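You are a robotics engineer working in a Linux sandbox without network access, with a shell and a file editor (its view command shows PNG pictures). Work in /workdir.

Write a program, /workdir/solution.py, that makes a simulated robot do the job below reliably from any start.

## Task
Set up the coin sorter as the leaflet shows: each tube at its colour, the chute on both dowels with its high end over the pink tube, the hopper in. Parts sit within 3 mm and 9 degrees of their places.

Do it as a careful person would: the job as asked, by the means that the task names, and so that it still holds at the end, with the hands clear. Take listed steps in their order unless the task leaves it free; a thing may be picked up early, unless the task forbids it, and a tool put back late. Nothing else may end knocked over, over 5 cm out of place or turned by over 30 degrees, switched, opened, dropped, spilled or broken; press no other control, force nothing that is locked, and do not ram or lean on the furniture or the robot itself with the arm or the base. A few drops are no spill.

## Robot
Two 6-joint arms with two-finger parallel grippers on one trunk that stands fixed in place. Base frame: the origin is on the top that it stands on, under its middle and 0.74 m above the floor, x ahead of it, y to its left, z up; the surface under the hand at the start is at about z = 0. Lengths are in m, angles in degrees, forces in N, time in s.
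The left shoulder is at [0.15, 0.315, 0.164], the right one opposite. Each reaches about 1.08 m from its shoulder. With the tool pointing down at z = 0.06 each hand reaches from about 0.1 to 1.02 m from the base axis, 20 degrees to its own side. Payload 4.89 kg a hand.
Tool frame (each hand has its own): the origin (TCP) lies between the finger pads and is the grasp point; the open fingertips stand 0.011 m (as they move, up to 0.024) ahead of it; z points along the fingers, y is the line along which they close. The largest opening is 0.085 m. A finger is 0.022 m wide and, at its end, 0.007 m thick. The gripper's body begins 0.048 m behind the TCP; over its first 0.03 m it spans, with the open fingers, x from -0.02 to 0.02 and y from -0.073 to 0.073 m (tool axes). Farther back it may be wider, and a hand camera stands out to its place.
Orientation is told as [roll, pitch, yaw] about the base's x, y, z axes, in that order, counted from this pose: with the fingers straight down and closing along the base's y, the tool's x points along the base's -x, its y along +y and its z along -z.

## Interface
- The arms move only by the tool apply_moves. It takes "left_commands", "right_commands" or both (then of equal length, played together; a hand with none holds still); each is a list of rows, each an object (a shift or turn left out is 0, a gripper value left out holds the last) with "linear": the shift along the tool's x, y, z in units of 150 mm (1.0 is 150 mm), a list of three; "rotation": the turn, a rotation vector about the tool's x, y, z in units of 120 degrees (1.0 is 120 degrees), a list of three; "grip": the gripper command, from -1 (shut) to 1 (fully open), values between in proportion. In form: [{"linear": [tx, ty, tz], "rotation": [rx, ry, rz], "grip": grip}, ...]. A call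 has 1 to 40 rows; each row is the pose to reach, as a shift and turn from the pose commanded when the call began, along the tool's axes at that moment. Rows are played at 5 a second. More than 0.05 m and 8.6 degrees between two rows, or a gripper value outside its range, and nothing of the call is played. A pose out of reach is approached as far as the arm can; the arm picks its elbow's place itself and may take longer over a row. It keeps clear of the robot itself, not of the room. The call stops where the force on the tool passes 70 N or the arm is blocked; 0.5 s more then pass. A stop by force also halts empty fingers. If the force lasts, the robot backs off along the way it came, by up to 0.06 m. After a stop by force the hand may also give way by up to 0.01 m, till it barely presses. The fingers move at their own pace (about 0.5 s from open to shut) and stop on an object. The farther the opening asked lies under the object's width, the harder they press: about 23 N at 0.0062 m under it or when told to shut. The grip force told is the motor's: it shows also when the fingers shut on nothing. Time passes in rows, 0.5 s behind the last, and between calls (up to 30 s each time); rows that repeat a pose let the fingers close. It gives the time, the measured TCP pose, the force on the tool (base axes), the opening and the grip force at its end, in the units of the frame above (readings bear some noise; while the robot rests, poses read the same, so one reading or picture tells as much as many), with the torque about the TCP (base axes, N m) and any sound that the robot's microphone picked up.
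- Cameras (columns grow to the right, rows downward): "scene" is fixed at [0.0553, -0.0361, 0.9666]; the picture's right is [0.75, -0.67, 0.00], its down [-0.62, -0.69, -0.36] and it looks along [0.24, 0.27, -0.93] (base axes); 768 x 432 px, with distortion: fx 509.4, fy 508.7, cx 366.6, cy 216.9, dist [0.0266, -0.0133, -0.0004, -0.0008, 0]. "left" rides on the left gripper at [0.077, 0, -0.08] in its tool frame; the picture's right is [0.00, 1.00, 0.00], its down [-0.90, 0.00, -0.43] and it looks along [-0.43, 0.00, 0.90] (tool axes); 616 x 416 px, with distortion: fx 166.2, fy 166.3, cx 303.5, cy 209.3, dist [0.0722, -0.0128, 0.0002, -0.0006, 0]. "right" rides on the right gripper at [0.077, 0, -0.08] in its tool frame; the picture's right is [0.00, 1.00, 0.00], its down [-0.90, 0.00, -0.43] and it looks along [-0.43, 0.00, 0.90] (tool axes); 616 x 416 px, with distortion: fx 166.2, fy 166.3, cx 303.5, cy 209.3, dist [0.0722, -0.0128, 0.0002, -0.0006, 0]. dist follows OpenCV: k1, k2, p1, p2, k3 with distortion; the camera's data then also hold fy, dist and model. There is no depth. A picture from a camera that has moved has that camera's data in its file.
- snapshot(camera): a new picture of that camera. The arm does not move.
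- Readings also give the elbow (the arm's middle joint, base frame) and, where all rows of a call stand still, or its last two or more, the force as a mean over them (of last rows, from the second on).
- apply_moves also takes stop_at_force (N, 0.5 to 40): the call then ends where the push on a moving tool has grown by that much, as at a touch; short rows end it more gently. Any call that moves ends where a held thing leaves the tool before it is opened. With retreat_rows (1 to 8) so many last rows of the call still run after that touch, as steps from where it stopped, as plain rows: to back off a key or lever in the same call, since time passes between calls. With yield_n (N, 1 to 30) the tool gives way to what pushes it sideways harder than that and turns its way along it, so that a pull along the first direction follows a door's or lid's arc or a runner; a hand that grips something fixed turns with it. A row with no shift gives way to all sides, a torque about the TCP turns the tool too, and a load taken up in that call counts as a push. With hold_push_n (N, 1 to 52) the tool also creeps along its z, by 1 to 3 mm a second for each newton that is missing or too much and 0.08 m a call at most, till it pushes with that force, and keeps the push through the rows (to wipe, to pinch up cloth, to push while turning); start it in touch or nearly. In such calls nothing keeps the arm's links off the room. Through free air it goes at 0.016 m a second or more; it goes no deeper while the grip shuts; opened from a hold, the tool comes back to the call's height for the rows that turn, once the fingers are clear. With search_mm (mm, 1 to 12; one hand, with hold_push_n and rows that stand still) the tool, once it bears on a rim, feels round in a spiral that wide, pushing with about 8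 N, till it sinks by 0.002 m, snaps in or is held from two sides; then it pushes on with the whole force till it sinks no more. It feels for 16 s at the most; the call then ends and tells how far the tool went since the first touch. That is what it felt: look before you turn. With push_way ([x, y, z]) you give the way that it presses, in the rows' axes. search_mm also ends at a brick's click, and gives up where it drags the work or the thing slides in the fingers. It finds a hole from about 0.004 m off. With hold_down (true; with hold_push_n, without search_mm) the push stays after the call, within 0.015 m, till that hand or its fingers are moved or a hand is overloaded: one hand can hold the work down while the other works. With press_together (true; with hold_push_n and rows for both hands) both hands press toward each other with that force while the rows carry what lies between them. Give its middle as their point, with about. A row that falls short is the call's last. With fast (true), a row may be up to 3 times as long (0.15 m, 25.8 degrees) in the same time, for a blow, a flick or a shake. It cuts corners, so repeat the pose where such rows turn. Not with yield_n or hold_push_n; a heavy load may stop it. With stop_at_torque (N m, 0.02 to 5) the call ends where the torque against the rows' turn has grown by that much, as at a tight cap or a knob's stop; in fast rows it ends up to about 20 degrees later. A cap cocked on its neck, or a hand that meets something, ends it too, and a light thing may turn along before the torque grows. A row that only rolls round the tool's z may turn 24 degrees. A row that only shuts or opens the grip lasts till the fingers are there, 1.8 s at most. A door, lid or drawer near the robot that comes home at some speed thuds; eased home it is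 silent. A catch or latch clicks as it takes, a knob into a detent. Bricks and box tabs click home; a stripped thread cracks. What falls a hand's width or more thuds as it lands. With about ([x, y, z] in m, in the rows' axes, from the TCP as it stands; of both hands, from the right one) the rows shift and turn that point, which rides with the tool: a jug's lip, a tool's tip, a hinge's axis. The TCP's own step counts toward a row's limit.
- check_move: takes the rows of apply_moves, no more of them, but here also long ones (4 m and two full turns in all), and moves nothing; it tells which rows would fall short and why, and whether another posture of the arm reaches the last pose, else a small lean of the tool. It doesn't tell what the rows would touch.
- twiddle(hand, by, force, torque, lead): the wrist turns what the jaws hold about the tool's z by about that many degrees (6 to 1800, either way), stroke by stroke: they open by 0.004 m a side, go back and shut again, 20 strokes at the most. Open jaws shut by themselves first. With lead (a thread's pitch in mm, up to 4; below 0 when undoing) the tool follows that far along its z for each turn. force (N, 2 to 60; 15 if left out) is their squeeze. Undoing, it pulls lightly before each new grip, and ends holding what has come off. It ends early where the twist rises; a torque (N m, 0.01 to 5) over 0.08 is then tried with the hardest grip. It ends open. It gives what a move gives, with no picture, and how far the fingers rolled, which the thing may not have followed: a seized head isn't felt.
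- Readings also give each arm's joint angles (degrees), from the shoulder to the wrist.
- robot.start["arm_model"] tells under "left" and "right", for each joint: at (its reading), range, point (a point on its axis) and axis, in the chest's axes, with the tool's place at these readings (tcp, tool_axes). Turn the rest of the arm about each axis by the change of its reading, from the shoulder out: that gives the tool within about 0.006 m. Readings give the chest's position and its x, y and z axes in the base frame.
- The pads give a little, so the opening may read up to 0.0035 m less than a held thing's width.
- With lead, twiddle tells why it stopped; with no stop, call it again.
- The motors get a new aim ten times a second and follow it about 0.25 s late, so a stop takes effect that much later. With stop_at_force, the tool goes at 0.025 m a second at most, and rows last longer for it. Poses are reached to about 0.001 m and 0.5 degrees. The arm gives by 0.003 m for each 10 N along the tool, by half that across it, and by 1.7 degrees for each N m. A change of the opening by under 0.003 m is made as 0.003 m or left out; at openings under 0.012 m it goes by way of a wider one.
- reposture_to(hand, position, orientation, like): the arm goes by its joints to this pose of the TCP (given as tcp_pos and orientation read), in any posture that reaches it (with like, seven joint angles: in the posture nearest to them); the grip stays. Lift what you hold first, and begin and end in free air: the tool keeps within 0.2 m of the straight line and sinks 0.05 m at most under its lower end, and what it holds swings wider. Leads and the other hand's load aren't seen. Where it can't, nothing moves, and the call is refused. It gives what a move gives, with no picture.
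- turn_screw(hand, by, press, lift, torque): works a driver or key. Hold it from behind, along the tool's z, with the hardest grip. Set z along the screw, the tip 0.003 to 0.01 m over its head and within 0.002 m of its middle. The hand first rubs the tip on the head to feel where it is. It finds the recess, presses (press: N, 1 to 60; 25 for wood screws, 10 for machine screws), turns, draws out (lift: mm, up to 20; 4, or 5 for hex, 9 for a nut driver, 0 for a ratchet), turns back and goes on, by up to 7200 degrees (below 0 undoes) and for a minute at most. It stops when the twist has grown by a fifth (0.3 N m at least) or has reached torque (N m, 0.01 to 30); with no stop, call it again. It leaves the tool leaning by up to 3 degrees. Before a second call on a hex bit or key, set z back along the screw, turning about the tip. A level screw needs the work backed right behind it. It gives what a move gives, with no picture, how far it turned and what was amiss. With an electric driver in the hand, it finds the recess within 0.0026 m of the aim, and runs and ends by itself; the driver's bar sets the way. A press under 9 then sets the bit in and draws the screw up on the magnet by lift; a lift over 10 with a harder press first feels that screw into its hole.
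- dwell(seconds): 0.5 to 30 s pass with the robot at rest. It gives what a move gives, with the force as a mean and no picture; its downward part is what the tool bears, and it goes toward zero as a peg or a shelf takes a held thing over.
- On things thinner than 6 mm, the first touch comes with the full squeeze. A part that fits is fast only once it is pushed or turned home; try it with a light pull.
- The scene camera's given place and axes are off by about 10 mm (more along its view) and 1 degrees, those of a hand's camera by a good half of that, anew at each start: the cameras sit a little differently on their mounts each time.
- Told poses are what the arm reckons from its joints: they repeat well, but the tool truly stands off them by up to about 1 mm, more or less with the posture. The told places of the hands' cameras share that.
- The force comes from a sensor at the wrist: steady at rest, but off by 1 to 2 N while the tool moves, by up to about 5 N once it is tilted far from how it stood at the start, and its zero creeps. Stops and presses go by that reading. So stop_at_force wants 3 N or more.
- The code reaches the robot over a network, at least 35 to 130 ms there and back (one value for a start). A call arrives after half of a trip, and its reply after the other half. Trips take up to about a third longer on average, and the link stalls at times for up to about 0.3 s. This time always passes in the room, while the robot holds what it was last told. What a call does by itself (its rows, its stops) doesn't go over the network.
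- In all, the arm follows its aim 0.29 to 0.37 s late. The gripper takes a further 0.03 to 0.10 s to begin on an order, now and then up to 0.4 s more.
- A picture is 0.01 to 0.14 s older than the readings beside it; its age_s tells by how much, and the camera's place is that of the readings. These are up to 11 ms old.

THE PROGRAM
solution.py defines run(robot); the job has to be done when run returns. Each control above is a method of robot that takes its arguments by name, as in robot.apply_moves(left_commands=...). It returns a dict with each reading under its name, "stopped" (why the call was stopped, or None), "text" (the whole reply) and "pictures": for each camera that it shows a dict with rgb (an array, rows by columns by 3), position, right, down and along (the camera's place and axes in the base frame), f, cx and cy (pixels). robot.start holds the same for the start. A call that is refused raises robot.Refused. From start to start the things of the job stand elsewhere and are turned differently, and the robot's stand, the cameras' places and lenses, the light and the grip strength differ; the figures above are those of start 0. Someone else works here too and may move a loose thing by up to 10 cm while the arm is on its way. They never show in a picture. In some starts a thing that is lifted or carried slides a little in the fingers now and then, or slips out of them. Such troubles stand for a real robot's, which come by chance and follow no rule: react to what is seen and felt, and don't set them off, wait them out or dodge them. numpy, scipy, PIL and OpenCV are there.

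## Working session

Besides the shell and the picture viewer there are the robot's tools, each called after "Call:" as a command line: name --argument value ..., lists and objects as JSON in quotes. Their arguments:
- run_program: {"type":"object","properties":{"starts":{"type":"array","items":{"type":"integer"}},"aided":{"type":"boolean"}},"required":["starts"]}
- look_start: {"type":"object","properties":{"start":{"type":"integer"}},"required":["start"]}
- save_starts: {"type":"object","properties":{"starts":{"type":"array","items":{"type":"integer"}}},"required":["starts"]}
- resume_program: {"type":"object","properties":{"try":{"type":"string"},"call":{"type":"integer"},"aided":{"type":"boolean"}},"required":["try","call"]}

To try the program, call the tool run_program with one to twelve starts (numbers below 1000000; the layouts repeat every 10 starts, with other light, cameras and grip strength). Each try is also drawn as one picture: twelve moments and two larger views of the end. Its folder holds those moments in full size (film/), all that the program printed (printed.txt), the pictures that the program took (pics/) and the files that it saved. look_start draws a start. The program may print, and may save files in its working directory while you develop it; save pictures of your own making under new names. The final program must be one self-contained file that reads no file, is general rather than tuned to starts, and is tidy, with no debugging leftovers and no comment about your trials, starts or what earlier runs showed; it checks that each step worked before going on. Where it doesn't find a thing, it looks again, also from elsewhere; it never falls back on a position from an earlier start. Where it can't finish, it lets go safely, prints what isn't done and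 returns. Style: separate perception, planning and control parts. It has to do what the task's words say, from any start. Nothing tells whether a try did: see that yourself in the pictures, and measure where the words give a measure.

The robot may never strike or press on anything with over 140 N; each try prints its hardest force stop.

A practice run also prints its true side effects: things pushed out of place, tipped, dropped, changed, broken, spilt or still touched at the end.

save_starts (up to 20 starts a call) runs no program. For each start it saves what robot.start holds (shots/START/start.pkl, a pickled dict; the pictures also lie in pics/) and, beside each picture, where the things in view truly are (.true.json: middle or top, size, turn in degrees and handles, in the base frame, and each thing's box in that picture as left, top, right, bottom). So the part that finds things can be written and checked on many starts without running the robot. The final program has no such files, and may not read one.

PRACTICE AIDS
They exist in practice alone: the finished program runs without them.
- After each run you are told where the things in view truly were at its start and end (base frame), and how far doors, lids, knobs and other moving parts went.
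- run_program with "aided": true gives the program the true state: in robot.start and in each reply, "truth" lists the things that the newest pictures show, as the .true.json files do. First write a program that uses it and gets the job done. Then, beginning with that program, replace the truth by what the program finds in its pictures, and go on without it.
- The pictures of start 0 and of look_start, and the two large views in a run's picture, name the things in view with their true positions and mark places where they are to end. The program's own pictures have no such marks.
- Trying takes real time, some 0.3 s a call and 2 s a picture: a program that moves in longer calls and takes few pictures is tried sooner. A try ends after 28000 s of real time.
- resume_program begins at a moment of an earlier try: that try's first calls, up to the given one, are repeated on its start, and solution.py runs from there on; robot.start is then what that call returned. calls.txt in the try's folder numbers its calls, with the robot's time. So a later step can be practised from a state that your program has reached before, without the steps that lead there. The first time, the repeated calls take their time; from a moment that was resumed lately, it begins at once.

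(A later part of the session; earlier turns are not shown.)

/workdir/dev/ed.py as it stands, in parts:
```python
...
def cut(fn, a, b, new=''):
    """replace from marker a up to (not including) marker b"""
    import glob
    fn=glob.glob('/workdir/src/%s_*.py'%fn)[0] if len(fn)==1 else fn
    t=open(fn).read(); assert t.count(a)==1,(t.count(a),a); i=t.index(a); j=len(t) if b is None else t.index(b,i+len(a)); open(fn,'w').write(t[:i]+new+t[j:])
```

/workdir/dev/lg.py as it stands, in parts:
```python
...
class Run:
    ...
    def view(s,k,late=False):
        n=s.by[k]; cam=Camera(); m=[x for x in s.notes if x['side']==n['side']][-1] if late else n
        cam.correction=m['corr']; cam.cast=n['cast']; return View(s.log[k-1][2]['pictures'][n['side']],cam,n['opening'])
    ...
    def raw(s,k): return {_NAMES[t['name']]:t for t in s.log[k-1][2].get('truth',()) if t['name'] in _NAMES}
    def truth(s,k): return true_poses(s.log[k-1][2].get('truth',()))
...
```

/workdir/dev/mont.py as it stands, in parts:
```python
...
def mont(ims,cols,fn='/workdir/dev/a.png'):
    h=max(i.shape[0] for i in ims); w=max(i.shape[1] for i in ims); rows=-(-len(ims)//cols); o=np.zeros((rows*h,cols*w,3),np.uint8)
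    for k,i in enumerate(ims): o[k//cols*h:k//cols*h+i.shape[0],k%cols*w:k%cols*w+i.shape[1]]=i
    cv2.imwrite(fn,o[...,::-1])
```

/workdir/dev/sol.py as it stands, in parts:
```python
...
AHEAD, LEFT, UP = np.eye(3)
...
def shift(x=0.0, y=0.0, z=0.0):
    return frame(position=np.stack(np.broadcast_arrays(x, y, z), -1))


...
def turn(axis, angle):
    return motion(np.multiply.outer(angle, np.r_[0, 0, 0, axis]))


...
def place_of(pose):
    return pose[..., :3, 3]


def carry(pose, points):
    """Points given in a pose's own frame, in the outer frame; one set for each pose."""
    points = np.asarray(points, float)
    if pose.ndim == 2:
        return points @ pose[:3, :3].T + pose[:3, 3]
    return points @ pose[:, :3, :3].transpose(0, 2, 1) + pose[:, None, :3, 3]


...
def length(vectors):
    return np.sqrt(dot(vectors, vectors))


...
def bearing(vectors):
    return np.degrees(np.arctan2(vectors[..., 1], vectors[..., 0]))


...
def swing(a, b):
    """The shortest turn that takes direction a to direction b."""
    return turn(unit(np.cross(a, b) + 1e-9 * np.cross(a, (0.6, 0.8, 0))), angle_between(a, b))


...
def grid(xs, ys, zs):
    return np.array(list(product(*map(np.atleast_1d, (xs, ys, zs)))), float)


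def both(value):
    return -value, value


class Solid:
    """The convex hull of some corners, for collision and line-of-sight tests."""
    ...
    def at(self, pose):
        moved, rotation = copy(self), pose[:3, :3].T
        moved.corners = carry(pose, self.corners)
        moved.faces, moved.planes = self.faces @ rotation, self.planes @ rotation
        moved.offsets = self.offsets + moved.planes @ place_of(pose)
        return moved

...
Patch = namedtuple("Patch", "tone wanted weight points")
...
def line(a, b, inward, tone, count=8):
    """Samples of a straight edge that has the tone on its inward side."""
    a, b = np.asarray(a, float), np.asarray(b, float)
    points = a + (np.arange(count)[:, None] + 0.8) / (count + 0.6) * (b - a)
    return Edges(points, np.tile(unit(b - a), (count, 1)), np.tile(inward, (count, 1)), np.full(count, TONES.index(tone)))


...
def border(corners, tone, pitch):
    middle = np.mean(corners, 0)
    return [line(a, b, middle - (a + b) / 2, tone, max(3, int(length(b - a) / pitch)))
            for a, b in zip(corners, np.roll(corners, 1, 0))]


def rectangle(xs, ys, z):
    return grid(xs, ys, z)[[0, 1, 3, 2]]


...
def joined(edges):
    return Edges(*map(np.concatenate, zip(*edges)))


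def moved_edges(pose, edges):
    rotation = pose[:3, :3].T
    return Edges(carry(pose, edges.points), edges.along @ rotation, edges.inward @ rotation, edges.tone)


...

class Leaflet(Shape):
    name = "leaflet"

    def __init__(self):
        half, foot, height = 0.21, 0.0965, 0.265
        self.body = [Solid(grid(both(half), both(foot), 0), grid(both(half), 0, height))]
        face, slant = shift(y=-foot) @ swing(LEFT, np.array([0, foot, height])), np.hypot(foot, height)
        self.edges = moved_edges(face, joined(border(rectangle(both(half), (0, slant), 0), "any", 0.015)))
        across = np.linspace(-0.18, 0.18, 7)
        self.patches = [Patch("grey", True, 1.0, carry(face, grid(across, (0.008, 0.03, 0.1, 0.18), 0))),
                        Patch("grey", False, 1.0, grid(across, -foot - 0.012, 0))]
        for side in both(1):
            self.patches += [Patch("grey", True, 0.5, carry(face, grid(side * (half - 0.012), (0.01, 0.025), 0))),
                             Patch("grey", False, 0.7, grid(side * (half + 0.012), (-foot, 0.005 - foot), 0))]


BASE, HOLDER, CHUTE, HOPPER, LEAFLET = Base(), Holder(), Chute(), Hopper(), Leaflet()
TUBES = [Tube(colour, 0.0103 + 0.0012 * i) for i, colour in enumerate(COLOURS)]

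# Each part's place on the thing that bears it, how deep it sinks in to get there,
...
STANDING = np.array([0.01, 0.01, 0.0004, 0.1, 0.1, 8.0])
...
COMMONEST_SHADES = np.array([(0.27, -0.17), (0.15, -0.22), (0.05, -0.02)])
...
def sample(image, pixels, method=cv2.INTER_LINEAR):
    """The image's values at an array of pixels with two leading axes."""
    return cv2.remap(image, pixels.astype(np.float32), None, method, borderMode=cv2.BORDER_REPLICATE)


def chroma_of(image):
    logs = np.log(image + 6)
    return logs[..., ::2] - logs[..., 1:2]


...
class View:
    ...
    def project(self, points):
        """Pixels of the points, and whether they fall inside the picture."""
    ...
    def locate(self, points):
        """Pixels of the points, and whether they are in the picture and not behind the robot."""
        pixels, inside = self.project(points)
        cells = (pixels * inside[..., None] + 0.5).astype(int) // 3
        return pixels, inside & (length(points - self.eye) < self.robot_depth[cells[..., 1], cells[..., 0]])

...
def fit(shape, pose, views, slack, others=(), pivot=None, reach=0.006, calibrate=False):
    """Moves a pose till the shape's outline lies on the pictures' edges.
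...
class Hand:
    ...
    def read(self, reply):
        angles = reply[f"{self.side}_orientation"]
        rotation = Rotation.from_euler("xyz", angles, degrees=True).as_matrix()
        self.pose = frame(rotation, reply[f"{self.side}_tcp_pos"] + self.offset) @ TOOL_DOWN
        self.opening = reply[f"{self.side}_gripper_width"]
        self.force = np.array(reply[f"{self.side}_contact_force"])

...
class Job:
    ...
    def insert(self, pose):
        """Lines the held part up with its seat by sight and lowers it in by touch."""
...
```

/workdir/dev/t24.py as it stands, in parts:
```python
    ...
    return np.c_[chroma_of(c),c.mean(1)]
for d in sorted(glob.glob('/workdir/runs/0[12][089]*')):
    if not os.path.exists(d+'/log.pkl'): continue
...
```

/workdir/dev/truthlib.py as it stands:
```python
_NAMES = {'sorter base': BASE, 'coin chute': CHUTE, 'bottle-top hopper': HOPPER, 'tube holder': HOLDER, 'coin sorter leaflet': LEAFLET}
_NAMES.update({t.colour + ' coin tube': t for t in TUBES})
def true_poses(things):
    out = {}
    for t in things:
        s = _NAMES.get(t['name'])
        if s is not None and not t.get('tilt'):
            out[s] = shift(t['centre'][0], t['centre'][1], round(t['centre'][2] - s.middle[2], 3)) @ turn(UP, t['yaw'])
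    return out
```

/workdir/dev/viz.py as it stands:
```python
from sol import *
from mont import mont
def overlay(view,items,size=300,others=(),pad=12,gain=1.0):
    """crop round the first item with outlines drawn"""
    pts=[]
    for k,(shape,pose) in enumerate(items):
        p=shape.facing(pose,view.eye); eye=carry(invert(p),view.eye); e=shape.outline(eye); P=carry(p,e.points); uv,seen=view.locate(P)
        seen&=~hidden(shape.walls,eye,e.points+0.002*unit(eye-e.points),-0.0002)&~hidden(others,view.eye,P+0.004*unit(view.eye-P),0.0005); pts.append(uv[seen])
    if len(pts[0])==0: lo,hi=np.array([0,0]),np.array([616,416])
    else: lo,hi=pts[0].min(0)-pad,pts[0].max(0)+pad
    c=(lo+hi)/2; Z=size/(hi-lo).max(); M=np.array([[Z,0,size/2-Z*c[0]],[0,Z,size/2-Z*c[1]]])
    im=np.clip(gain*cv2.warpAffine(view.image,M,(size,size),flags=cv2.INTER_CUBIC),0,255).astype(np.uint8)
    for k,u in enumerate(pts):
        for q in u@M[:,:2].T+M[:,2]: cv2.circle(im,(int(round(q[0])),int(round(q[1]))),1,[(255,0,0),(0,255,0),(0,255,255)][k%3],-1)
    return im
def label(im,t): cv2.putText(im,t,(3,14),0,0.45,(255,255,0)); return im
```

```bash
cd /workdir/dev; sed -i "s#runs/0\[12\]\[089\]\*'))#runs/01[89]*')+glob.glob('/workdir/runs/020*'))#" t24.py; python t24.py
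```

```text
018_start20 l cast -0.04  0.03 wood  0.22 -0.31  92 | table  0.30 -0.25  91 | leaf  0.10 -0.09 179 | card  0.33 -0.40  92 | ramp  0.11 -0.08  92 |
018_start20 r cast  0.02 -0.06 wood  0.14 -0.23 196 | table  0.27 -0.19  85 | leaf  0.05 -0.02 210 | card  0.34 -0.36  55 | ramp  0.04 -0.01 169 |
018_start21 l cast  0.00 -0.02 wood  0.14 -0.20 172 | table  0.24 -0.14  92 | leaf  0.05 -0.01 164 | card  0.33 -0.35  53 | ramp  0.03  0.01 205 |
018_start21 r cast -0.02  0.00 wood  0.15 -0.23 183 | table  0.26 -0.17  81 | leaf  0.06 -0.03 185 | card  0.32 -0.35  53 | ramp  0.04 -0.01 203 |
018_start23 l cast -0.05  0.02 wood  0.15 -0.21 132 | table  0.26 -0.17  89 | leaf  0.05 -0.02 198 | card  0.37 -0.38  48 | ramp  0.04 -0.00 210 |
018_start23 r cast  0.00  0.02 wood  0.15 -0.22 129 | table  0.27 -0.18  68 | leaf  0.05 -0.02 196 | card  0.34 -0.35  52 | ramp  0.03 -0.00 202 |
018_start25 l cast  0.00 -0.03 wood  0.14 -0.21 141 | table  0.26 -0.18  79 | leaf  0.06 -0.03 168 | card  0.34 -0.36  52 | ramp  0.04 -0.01 170 |
018_start25 r cast -0.03  0.02 wood  0.16 -0.23 140 | table  0.27 -0.19  77 | leaf  0.06 -0.03 187 | card  0.33 -0.33  52 | ramp  0.04 -0.01 192 |
018_start26 l cast -0.01 -0.01 wood  0.15 -0.23 194 | table  0.26 -0.19 113 | leaf  0.06 -0.03 206 | card  0.36 -0.39  60 | ramp  0.04 -0.01 221 |
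018_start26 r cast  0.00 -0.01 wood  0.11 -0.21 179 | table  0.21 -0.13 126 | leaf  0.07 -0.06 114 | card  0.36 -0.41  61 | ramp  0.06 -0.03 152 |
018_start28 r cast  0.01  0.02 wood  0.15 -0.23 125 | table  0.27 -0.17  41 | leaf  0.05 -0.03 140 | card  0.33 -0.36  38 | ramp  0.04 -0.00 137 |
018_start29 l cast -0.02  0.02 wood  0.16 -0.22 107 | table  0.26 -0.17  90 | leaf  0.05 -0.02 178 | card  0.29 -0.29  78 | ramp  0.05  0.00 115 |
018_start29 r cast -0.05  0.02 wood  0.16 -0.23 163 | table  0.28 -0.19  69 | leaf  0.06 -0.03 190 | card  0.28 -0.29  76 | ramp  0.04 -0.01 213 |
018_start34 l cast -0.02 -0.02 wood  0.15 -0.21 121 | table  0.25 -0.16  76 | leaf  0.06 -0.02 123 | card  0.37 -0.41  36 | ramp  0.04  0.00 138 |
018_start34 r cast -0.02 -0.02 wood  0.15 -0.22 111 | table  0.26 -0.17  59 | leaf  0.06 -0.02 150 | card  0.36 -0.38  44 | ramp  0.05 -0.01 103 |
019_start32 l cast  0.02  0.00 wood  0.15 -0.23 133 | table  0.27 -0.18  76 | leaf  0.05 -0.02 156 | card  0.38 -0.38  43 | ramp  0.03  0.00 176 |
019_start32 r cast  0.03 -0.02 wood  0.16 -0.23 162 | table  0.27 -0.19  94 | leaf  0.06 -0.03 173 | card  0.38 -0.40  39 | ramp  0.04 -0.01 171 |
019_start37 l cast  0.01 -0.03 wood  0.16 -0.23 142 | table  0.27 -0.19  94 | leaf  0.05 -0.02 196 | card  0.28 -0.28  82 | ramp  0.04 -0.00 213 |
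019_start37 r cast  0.02 -0.02 wood  0.16 -0.26 191 | table  0.28 -0.22 112 | leaf  0.06 -0.05 216 | card  0.30 -0.31  92 | ramp  0.05 -0.03 234 |
020_start40 l cast  0.02 -0.04 wood  0.16 -0.23 139 | table  0.27 -0.19  88 | leaf  0.05 -0.02 169 | card  0.37 -0.39  48 | ramp  0.04  0.00 165 |
020_start40 r cast  0.00 -0.02 wood  0.16 -0.23 170 | table  0.26 -0.18  98 | leaf  0.06 -0.02 177 | card  0.36 -0.38  44 | ramp  0.05 -0.01 164 |
020_start41 l cast  0.03 -0.09 wood  0.15 -0.22 145 | table  0.27 -0.19  89 | leaf  0.05 -0.01 175 | card  0.37 -0.41  48 | ramp  0.04  0.01 183 |
020_start41 r cast -0.02 -0.06 wood  0.15 -0.23 184 | table  0.28 -0.19 106 | leaf  0.07 -0.02 193 | card  0.37 -0.40  51 | ramp  0.05 -0.00 193 |
020_start42 l cast  0.01 -0.02 wood  0.15 -0.22 169 | table  0.27 -0.19  85 | leaf  0.05 -0.02 186 | card  0.37 -0.36  53 | ramp  0.04 -0.00 210 |
020_start42 r cast -0.02  0.02 wood  0.15 -0.23 180 | table  0.26 -0.19  99 | leaf  0.05 -0.03 193 | card  0.37 -0.40  46 | ramp  0.04 -0.02 191 |
020_start43 l cast -0.02  0.02 wood  0.15 -0.22 166 | table  0.27 -0.19  95 | leaf  0.06 -0.02 200 | card  0.36 -0.37  55 | ramp  0.04 -0.01 203 |
020_start43 r cast -0.05  0.06 wood  0.14 -0.21 203 | table  0.26 -0.18 115 | leaf  0.06 -0.02 205 | card  0.35 -0.35  55 | ramp  0.04 -0.01 210 |
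020_start44 l cast -0.02  0.02 wood  0.15 -0.22 172 | table  0.26 -0.18  92 | leaf  0.06 -0.03 177 | card  0.36 -0.37  56 | ramp  0.05 -0.01 180 |
020_start44 r cast -0.06  0.06 wood  0.15 -0.24 216 | table  0.26 -0.19 121 | leaf  0.08 -0.06 213 | card  0.37 -0.39  66 | ramp  0.07 -0.06 183 |
020_start45 l cast  0.01 -0.02 wood  0.15 -0.21 127 | table  0.27 -0.18  71 | leaf  0.05 -0.01 154 | card  0.33 -0.37  44 | ramp  0.04  0.00 158 |
020_start45 r cast -0.06  0.06 wood  0.17 -0.26 157 | table  0.28 -0.22  86 | leaf  0.08 -0.07 154 | card  0.34 -0.41  44 | ramp  0.07 -0.05 145 |
020_start46 l cast -0.06  0.07 wood  0.15 -0.23 166 | table  0.26 -0.18  95 | leaf  0.06 -0.03 178 | card  0.35 -0.37  50 | ramp  0.04 -0.01 204 |
020_start46 r cast  0.02  0.02 wood  0.14 -0.22 212 | table  0.24 -0.16 122 | leaf  0.06 -0.03 204 | card  0.33 -0.31  80 | ramp  0.28 -0.30  57 |
020_start47 l cast  0.03 -0.02 wood  0.16 -0.23 135 | table  0.28 -0.20  91 | leaf  0.05 -0.02 182 | card  0.29 -0.28  81 | ramp  0.04 -0.01 214 |
020_start47 r cast  0.00  0.02 wood  0.16 -0.26 175 | table  0.28 -0.22 104 | leaf  0.06 -0.06 198 | card  0.31 -0.34  82 | ramp  0.04 -0.03 225 |
020_start48 l cast  0.03 -0.01 wood  0.20 -0.31 125 | table  0.32 -0.29  77 | leaf  0.10 -0.10 151 | card  0.42 -0.51  40 | ramp  0.08 -0.08 161 |
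020_start48 r cast  0.05 -0.06 wood  0.16 -0.23 124 | table  0.26 -0.18  78 | leaf  0.06 -0.03 134 | card  0.37 -0.41  36 | ramp  0.12 -0.06  51 |
020_start49 l cast  0.02 -0.04 wood  0.17 -0.24 108 | table  0.27 -0.19  79 | leaf  0.05 -0.02 173 | card  0.28 -0.28  78 | ramp  0.04 -0.00 189 |
020_start49 r cast -0.02  0.02 wood  0.17 -0.25 163 | table  0.27 -0.21  93 | leaf  0.06 -0.04 180 | card  0.29 -0.31  82 | ramp  0.05 -0.03 200 |
```

```bash
cd /workdir/dev; cat > t25.py <<'EOF'
from lg import *
half, foot, height = 0.21, 0.0965, 0.265
face, slant = shift(y=-foot) @ swing(LEFT, np.array([0, foot, height])), np.hypot(foot, height)
ims=[]
for name in ['020_start48','020_start41','020_start46','020_start43']:
    r=Run(name); best=[]
    last=None
    for k in sorted(r.by):
        T=r.truth(k)
        if LEAFLET in T:
            c=place_of(T[LEAFLET]).round(3)
            if last is None or length(c-last)>0.003: print(name,k,c,round(bearing(T[LEAFLET][:,0])))
            last=c
            if k<170 and not r.by[k]['load']:
                v=r.view(k,True); best.append((v.locate(carry(T[LEAFLET]@face,grid(np.linspace(-.2,.2,9),np.linspace(0,slant,7),0)))[1].mean(),k))
    k=max(best)[1]; v=r.view(k,True); T=r.truth(k)
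    X,Y=np.meshgrid(np.arange(-.23,.23,.0007),np.arange(slant+.01,-.02,-.0007))
    P=carry(T[LEAFLET]@face,np.stack([X,Y,0*X],-1).reshape(-1,3)).reshape(*X.shape,3)
    im=np.clip(sample(v.image,v.project(P)[0]),0,255).astype(np.uint8)
    for x in np.arange(-.2,.21,.05): cv2.line(im,(int((x+.23)/.0007),0),(int((x+.23)/.0007),8),(255,0,0))
    for y in np.arange(0,.28,.05): cv2.line(im,(0,int((slant+.01-y)/.0007)),(8,int((slant+.01-y)/.0007)),(255,0,0))
    ims.append(label(im,name+' %d'%k))
mont(ims,2)
EOF
python t25.py
```

```text
020_start48 6 [0.525 0.142 0.001] -87
020_start48 408 [0.57  0.141 0.001] -97
020_start48 413 [0.592 0.134 0.001] -102
020_start48 496 [0.639 0.115 0.001] -94
020_start41 6 [0.563 0.086 0.001] -95
020_start46 12 [0.575 0.443 0.001] -93
020_start43 6 [0.594 0.137 0.001] -88
```

View /workdir/dev/a.png

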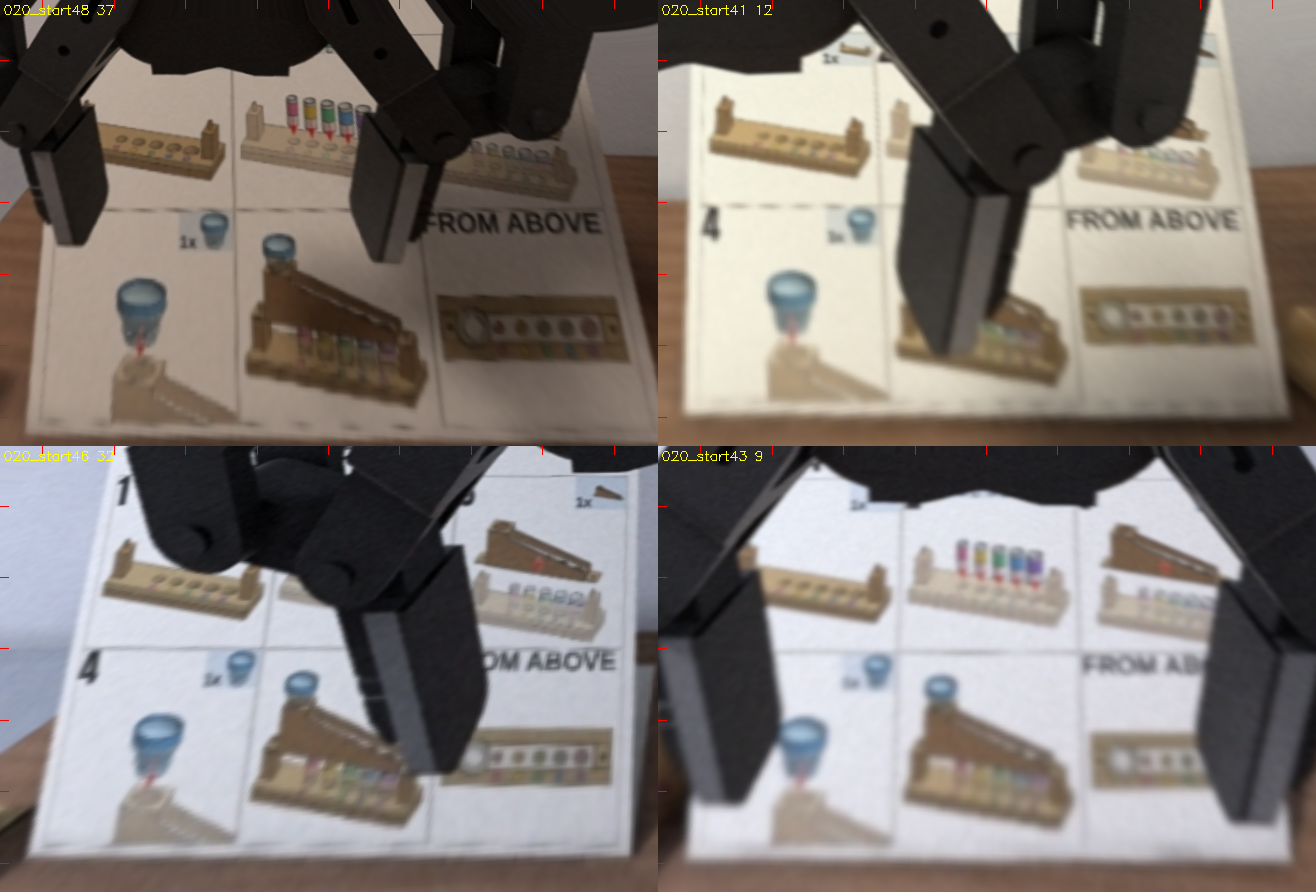

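```bash
cd /workdir/dev; cat > t26.py <<'EOF'
from lg import *
half, foot, height = 0.21, 0.0965, 0.265
data=[]
for name in ['020_start40','020_start41','020_start46','020_start43','020_start44','020_start47']:
    r=Run(name)
    for k in sorted(r.by):
        T=r.truth(k)
        if LEAFLET in T and k<130 and not r.by[k]['load']: data.append((r.view(k,True),T[LEAFLET],[s.at(p) for sh,p in T.items() if sh is not LEAFLET for s in sh.body]))
    print(r.raw(12).get(LEAFLET))
data=data[::2]
for lean in (20,23,25,27,28,29,30,31,32,34):
  out=[]
  for f in (0.0945,0.0965,0.0985):
    sh=Leaflet(); slant=height/np.cos(np.radians(lean)); face=shift(y=-f)@turn(AHEAD,90-lean)
    sh.edges=moved_edges(face, joined(border(rectangle(both(half), (0, slant), 0), "any", 0.015)))
    out.append(np.mean([fit(sh,p,[v],STANDING/100,o)[1] for v,p,o in data]))
  print(lean,np.round(out,3))
EOF
python t26.py
```

```text
{'name': 'coin sorter leaflet', 'centre': [0.588, 0.13, 0.133], 'size': [0.42, 0.193, 0.265], 'yaw': -94.0, 'tilt': 0, 'foot_top_z': [0.0, 0.265]}
{'name': 'coin sorter leaflet', 'centre': [0.563, 0.086, 0.133], 'size': [0.42, 0.193, 0.265], 'yaw': -95.0, 'tilt': 0, 'foot_top_z': [0.0, 0.265]}
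{'name': 'coin sorter leaflet', 'centre': [0.575, 0.443, 0.133], 'size': [0.42, 0.193, 0.265], 'yaw': -93.0, 'tilt': 0, 'foot_top_z': [0.0, 0.265]}
{'name': 'coin sorter leaflet', 'centre': [0.594, 0.137, 0.133], 'size': [0.42, 0.193, 0.265], 'yaw': -88.0, 'tilt': 0, 'foot_top_z': [0.0, 0.265]}
{'name': 'coin sorter leaflet', 'centre': [0.567, 0.147, 0.133], 'size': [0.42, 0.193, 0.265], 'yaw': -88.0, 'tilt': 0, 'foot_top_z': [0.0, 0.265]}
{'name': 'coin sorter leaflet', 'centre': [0.566, 0.222, 0.133], 'size': [0.42, 0.193, 0.265], 'yaw': -93.0, 'tilt': 0, 'foot_top_z': [0.0, 0.265]}
20 [0.296 0.138 0.084]
23 [0.303 0.149 0.094]
25 [0.308 0.155 0.104]
27 [0.31  0.164 0.119]
28 [0.306 0.169 0.132]
29 [0.294 0.165 0.143]
30 [0.283 0.146 0.147]
31 [0.283 0.132 0.114]
32 [0.283 0.13  0.099]
34 [0.278 0.128 0.091]
```

```bash
cd /workdir/dev; cat > t26.py <<'EOF'
from lg import *
from scipy.optimize import minimize
data=[]
for name in ['020_start40','020_start41','020_start46','020_start43','020_start44','020_start47']:
    r=Run(name)
    for k in sorted(r.by):
        T=r.truth(k)
        if LEAFLET in T and k<130 and not r.by[k]['load']: data.append((r.view(k,True),T[LEAFLET],[s.at(p) for sh,p in T.items() if sh is not LEAFLET for s in sh.body]))
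data=data[::3]
def model(half,f,lean,height=0.265):
    sh=Leaflet(); slant=height/np.cos(np.radians(lean)); face=shift(y=-f)@turn(AHEAD,90-lean)
    sh.edges=moved_edges(face, joined(border(rectangle(both(half), (0, slant), 0), "any", 0.015))); return sh
for lean in (22,25,27,29):
  print(lean,np.round([np.mean([fit(model(0.21,f,lean),p,[v],STANDING/100,o)[1] for v,p,o in data]) for f in (0.088,0.090,0.092,0.094,0.096)],3),flush=True)
ims=[]
lean=27;slant=0.297; face=shift(y=-0.092)@turn(AHEAD,90-lean)
sc=[(v.locate(carry(p@face,grid(np.linspace(-.2,.2,9),np.linspace(0,slant,7),0)))[1].mean(),i) for i,(v,p,o) in enumerate(data)]
for _,i in sorted(sc)[::-1][:4]:
    v,p,o=data[i]
    X,Y=np.meshgrid(np.arange(-.23,.23,.0007),np.arange(slant+.01,-.02,-.0007))
    P=carry(p@face,np.stack([X,Y,0*X],-1).reshape(-1,3)).reshape(*X.shape,3)
    im=np.clip(sample(v.image,v.project(P)[0]),0,255).astype(np.uint8)
    for x in np.arange(-.2,.21,.05): cv2.line(im,(int((x+.23)/.0007),0),(int((x+.23)/.0007),600),(255,0,0))
    for y in np.arange(0,.28,.05): cv2.line(im,(0,int((slant+.01-y)/.0007)),(700,int((slant+.01-y)/.0007)),(255,0,0))
    ims.append(im)
mont(ims,2)
EOF
python t26.py
```

```text
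22 [0.113 0.144 0.232 0.273 0.181]
25 [0.111 0.142 0.233 0.28  0.189]
27 [0.109 0.137 0.231 0.278 0.194]
29 [0.105 0.133 0.222 0.265 0.187]
```

View /workdir/dev/a.png

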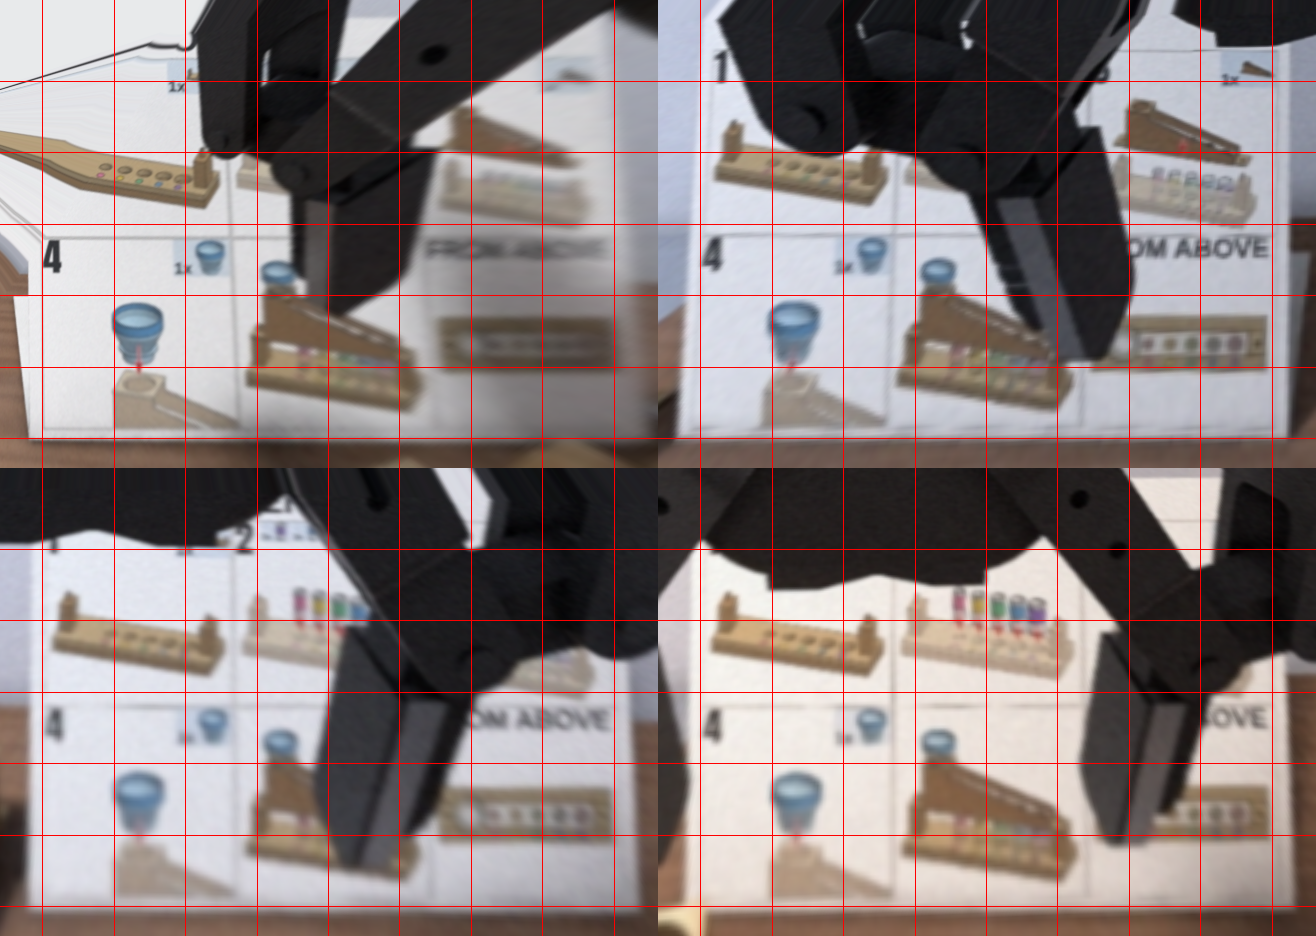

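```bash
cd /workdir; cat dev/ed.py; cat > /tmp/e1.py <<'EOF'
import sys; sys.path.insert(0,'/workdir/dev')
from ed import *
cut('b','class Leaflet(Shape):','BASE, HOLDER, CHUTE, HOPPER, LEAFLET =','''class Leaflet(Shape):
    name = "leaflet"

    def __init__(self):
        half, foot, slant = 0.21, 0.094, 0.297
        face = shift(y=-foot) @ turn(AHEAD, 63)
        self.body = [Solid(grid(both(half), both(foot + 0.003), 0), carry(face, grid(both(half), slant, both(0.006))))]
        self.edges = moved_edges(face, joined(border(rectangle(both(half), (0, slant), 0), "any", 0.015)))
        across = np.linspace(-0.18, 0.18, 7)
        blank = np.vstack([grid(across, (0.008, 0.148), 0), grid((-0.185, -0.085), (0.06, 0.1), 0), grid(0.14, (0.025, 0.105), 0)])
        drawn = np.vstack([grid((-0.03, 0, 0.03), (0.038, 0.07), 0), grid((0.11, 0.14, 0.17), 0.08, 0), grid((-0.15, -0.11), 0.18, 0)])
        self.patches = [Patch("grey", True, 1.0, carry(face, blank)), Patch("grey", False, 1.5, carry(face, drawn)),
                        Patch("grey", False, 1.0, grid(across, -foot - 0.012, 0))]
        for side in both(1):
            self.patches += [Patch("grey", True, 0.5, carry(face, grid(side * (half - 0.012), (0.01, 0.025), 0))),
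                             Patch("grey", False, 0.7, grid(side * (half + 0.012), (-foot, 0.005 - foot), 0))]


''')
EOF
python /tmp/e1.py; grep -h "confirm base\|sits chute\|sits hopper" runs/020_start4[0-79]/trace.txt | awk '{print}' | tail -0; for r in runs/020_start4[0-79]; do grep "confirm base\|confirm chute\|sits chute\|sits hopper" $r/trace.txt | tail -7 | sed 's/ err.*//; s/ *\[[0-9]*\] //; s/confirm/cf/; s/True/T/; s/False/F/' | tr '\n' '|'; echo; done
```

```text
def sub(fn, a, b, n=1):
    import glob
    fn=glob.glob('/workdir/src/%s_*.py'%fn)[0] if len(fn)==1 else fn
    t=open(fn).read(); assert t.count(a)>=1, (fn,a); assert n!=1 or t.count(a)==1,(t.count(a),a); open(fn,'w').write(t.replace(a,b))
def cut(fn, a, b, new=''):
    """replace from marker a up to (not including) marker b"""
    import glob
    fn=glob.glob('/workdir/src/%s_*.py'%fn)[0] if len(fn)==1 else fn
    t=open(fn).read(); assert t.count(a)==1,(t.count(a),a); i=t.index(a); j=len(t) if b is None else t.index(b,i+len(a)); open(fn,'w').write(t[:i]+new+t[j:])
sits chute T c0.87 s0.54 m0.73|cf chute T c0.84 s0.55 m0.71|cf chute T c0.80 s0.46 m0.61|sits hopper T c0.87 s0.70 m0.87|cf base T c0.71 s0.54 m0.59|sits chute T c0.85 s0.58 m0.75|sits hopper T c0.89 s0.50 m0.72|
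sits chute T c0.80 s0.44 m0.59|cf chute T c0.74 s0.43 m0.55|cf chute T c0.80 s0.39 m0.55|sits hopper T c0.85 s0.60 m0.76|cf base T c0.76 s0.40 m0.53|sits chute T c0.84 s0.38 m0.57|sits hopper T c0.78 s0.58 m0.69|
sits chute T c0.85 s0.44 m0.63|cf chute T c0.83 s0.41 m0.59|cf chute T c0.82 s0.39 m0.56|sits hopper T c0.70 s0.38 m0.48|cf base T c0.95 s0.44 m0.70|sits chute T c0.89 s0.43 m0.65|sits hopper T c0.75 s0.51 m0.61|
sits chute T c0.84 s0.45 m0.64|cf chute T c0.86 s0.46 m0.65|cf chute T c0.85 s0.53 m0.71|sits hopper T c0.84 s0.62 m0.77|cf base T c0.75 s0.52 m0.61|sits chute T c0.75 s0.55 m0.64|sits hopper T c0.76 s0.47 m0.59|
sits chute T c0.87 s0.56 m0.74|cf chute T c0.73 s0.58 m0.64|cf chute T c0.85 s0.62 m0.78|sits hopper T c0.86 s0.59 m0.77|cf base T c0.76 s0.48 m0.59|sits chute T c0.82 s0.60 m0.74|sits hopper T c0.78 s0.61 m0.71|
sits chute T c0.73 s0.43 m0.53|cf chute T c0.77 s0.61 m0.71|cf chute T c0.82 s0.57 m0.71|sits hopper T c0.85 s0.67 m0.82|cf base T c0.75 s0.53 m0.63|sits chute T c0.74 s0.58 m0.65|sits hopper T c0.79 s0.53 m0.65|
sits chute T c0.86 s0.51 m0.70|cf chute T c0.85 s0.60 m0.77|cf chute T c0.82 s0.47 m0.63|sits hopper T c0.86 s0.54 m0.72|cf base T c0.93 s0.54 m0.78|sits chute T c0.85 s0.58 m0.75|sits hopper T c0.80 s0.44 m0.59|
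sits chute T c0.83 s0.29 m0.49|cf chute T c0.82 s0.25 m0.45|cf chute T c0.81 s0.25 m0.44|sits hopper T c0.79 s0.32 m0.49|cf base T c0.69 s0.35 m0.45|sits chute T c0.76 s0.30 m0.46|sits hopper T c0.80 s0.35 m0.52|
sits chute T c0.86 s0.44 m0.63|cf chute T c0.83 s0.44 m0.61|cf chute T c0.81 s0.44 m0.60|sits hopper T c0.78 s0.51 m0.63|cf base T c0.65 s0.47 m0.50|sits chute T c0.75 s0.47 m0.58|sits hopper T c0.79 s0.63 m0.73|
```

```bash
cd /workdir/dev; cat > t27.py <<'EOF'
from lg import *
import os
def hist(image):
    pixels = image[::4, ::4].reshape(-1, 3)
    chroma = chroma_of(pixels[(pixels.mean(1) > 45) & (pixels.max(1) < 245)])
    return np.histogram2d(*chroma.T, 200, [(-0.8, 0.8)] * 2)[0]
casts = grid(*[np.arange(-0.2, 0.2, 0.008)] * 2, 0)[:, :2]
def est(counts,S,w,k=1):
    cells = ((casts[:, None] + S + 0.8) / 0.008).astype(int)
    density = cv2.GaussianBlur(counts, (0, 0), 2)[cells[..., 0], cells[..., 1]]
    return casts[np.argmax(np.log(density + k)@w)]
S=np.array([(0.265, -0.18), (0.15, -0.225), (0.055, -0.02)])
E=[]
for d in sorted(glob.glob('/workdir/runs/01[3-9]*')+glob.glob('/workdir/runs/020*')):
    if not os.path.exists(d+'/log.pkl'): continue
    try: r=Run(d.split('/')[-1])
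    except Exception: continue
    for side in ('left','right'):
        ks=[k for k in sorted(r.by) if r.by[k]['side']==side and not r.by[k]['load']][:9]
        if len(ks)<9 or r.log[ks[0]-1][0]!='snapshot': continue
        V=[r.view(k,True) for k in ks]; acc=[]
        for k,v in zip(ks[3:],V[3:]):
            T=r.truth(k)
            if BASE in T:
                pts=carry(T[BASE],np.vstack([p.points for p in BASE.patches[:2]])); pix,seen=v.locate(pts); c=sample(v.image,pix[None])[0]; acc+=list(chroma_of(c[seen&(c.max(1)<245)]))
        if len(acc)<10: continue
        ref=np.median(acc,0)-S[1]; H=[hist(v.image) for v in V[:3]]
        e=[length(x-ref) for x in (est(H[0],COMMONEST_SHADES,np.ones(3)),est(sum(H),S,np.ones(3)),est(sum(H),S,np.array([2,1,1])),est(sum(H),S,np.array([3,1,1])),est(sum(H),S,np.array([1,0,0])),est(sum(H),S,np.array([2,1,0.5])))]
        E.append(e)
        if max(e)>0.035: print(d[-11:],side,len(acc),ref.round(2),np.round(e,3))
print(len(E),np.mean(E,0).round(3),np.max(E,0).round(3))
EOF
python t27.py
```

```text
/014_start3 left 78 [ 0.1  -0.03] [0.017 0.017 0.017 0.028 0.262 0.028]
/014_start5 left 70 [ 0.06 -0.05] [0.023 0.015 0.023 0.023 0.267 0.032]
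/014_start5 right 105 [ 0.03 -0.06] [0.005 0.003 0.008 0.008 0.315 0.008]
/017_start7 left 69 [ 0.01 -0.03] [0.013 0.013 0.013 0.013 0.264 0.013]
018_start20 left 108 [ 0. -0.] [0.054 0.03  0.037 0.037 0.24  0.037]
018_start21 left 68 [-0.01  0.01] [0.029 0.012 0.013 0.013 0.236 0.007]
018_start26 right 95 [-0.   -0.01] [0.004 0.004 0.041 0.053 0.065 0.053]
018_start34 right 104 [-0.02 -0.01] [0.012 0.004 0.012 0.021 0.039 0.021]
019_start32 left 108 [0.02 0.01] [0.01  0.01  0.01  0.018 0.043 0.018]
019_start37 left 107 [ 0.01 -0.03] [0.003 0.003 0.01  0.01  0.035 0.018]
019_start37 right 64 [ 0.04 -0.06] [0.048 0.055 0.048 0.031 0.007 0.013]
020_start40 right 110 [ 0.   -0.01] [0.007 0.008 0.015 0.015 0.043 0.015]
020_start41 left 107 [ 0.04 -0.08] [0.008 0.005 0.015 0.015 0.326 0.015]
020_start41 right 98 [-0.02 -0.06] [0.004 0.004 0.014 0.02  0.037 0.02 ]
020_start43 left 106 [-0.02  0.04] [0.013 0.015 0.022 0.022 0.04  0.033]
020_start43 right 93 [-0.06  0.07] [0.019 0.019 0.019 0.029 0.04  0.029]
020_start44 left 108 [-0.02  0.02] [0.007 0.017 0.024 0.024 0.042 0.024]
020_start45 left 106 [0.01 0.  ] [0.019 0.012 0.019 0.019 0.047 0.029]
020_start45 right 107 [-0.04  0.03] [0.03  0.017 0.024 0.024 0.042 0.024]
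020_start47 left 107 [ 0.04 -0.02] [0.011 0.005 0.005 0.014 0.321 0.014]
020_start47 right 107 [ 0.01 -0.01] [0.031 0.041 0.01  0.02  0.042 0.02 ]
020_start48 left 102 [ 0.08 -0.08] [0.088 0.013 0.021 0.347 0.347 0.347]
020_start48 right 105 [ 0.05 -0.06] [0.003 0.003 0.014 0.021 0.338 0.021]
020_start49 left 104 [ 0.03 -0.04] [0.01  0.01  0.009 0.009 0.318 0.009]
48 [0.016 0.012 0.014 0.023 0.091 0.023] [0.088 0.055 0.048 0.347 0.347 0.347]
```

```bash
cd /workdir/dev; python - <<'EOF'
t=open('t27.py').read()
t=t.replace("H=[hist(v.image) for v in V[:3]]","H=[hist(v.image) for v in V]")
i=t.index("        e=[length"); j=t.index("\n",i)
t=t[:i]+"        e=[length(x-ref) for x in (est(sum(H[:3]),S,np.ones(3)),est(sum(H),S,np.ones(3)),est(sum(H),S,np.array([1,2,1])),est(sum(H),S,np.array([1,1,0.5])),est(sum(H[:3]),S,np.array([1,2,1])))]"+t[j:]
t=t.replace("0.035","0.025")
open('t27.py','w').write(t)
EOF
python t27.py
```

```text
018_start20 left 108 [ 0. -0.] [0.03  0.037 0.04  0.04  0.03 ]
019_start32 right 108 [ 0.04 -0.02] [0.007 0.007 0.007 0.007 0.028]
019_start37 right 64 [ 0.04 -0.06] [0.055 0.02  0.02  0.013 0.055]
020_start47 right 107 [ 0.01 -0.01] [0.041 0.002 0.006 0.01  0.031]
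48 [0.012 0.012 0.011 0.012 0.012] [0.055 0.037 0.04  0.04  0.055]
```

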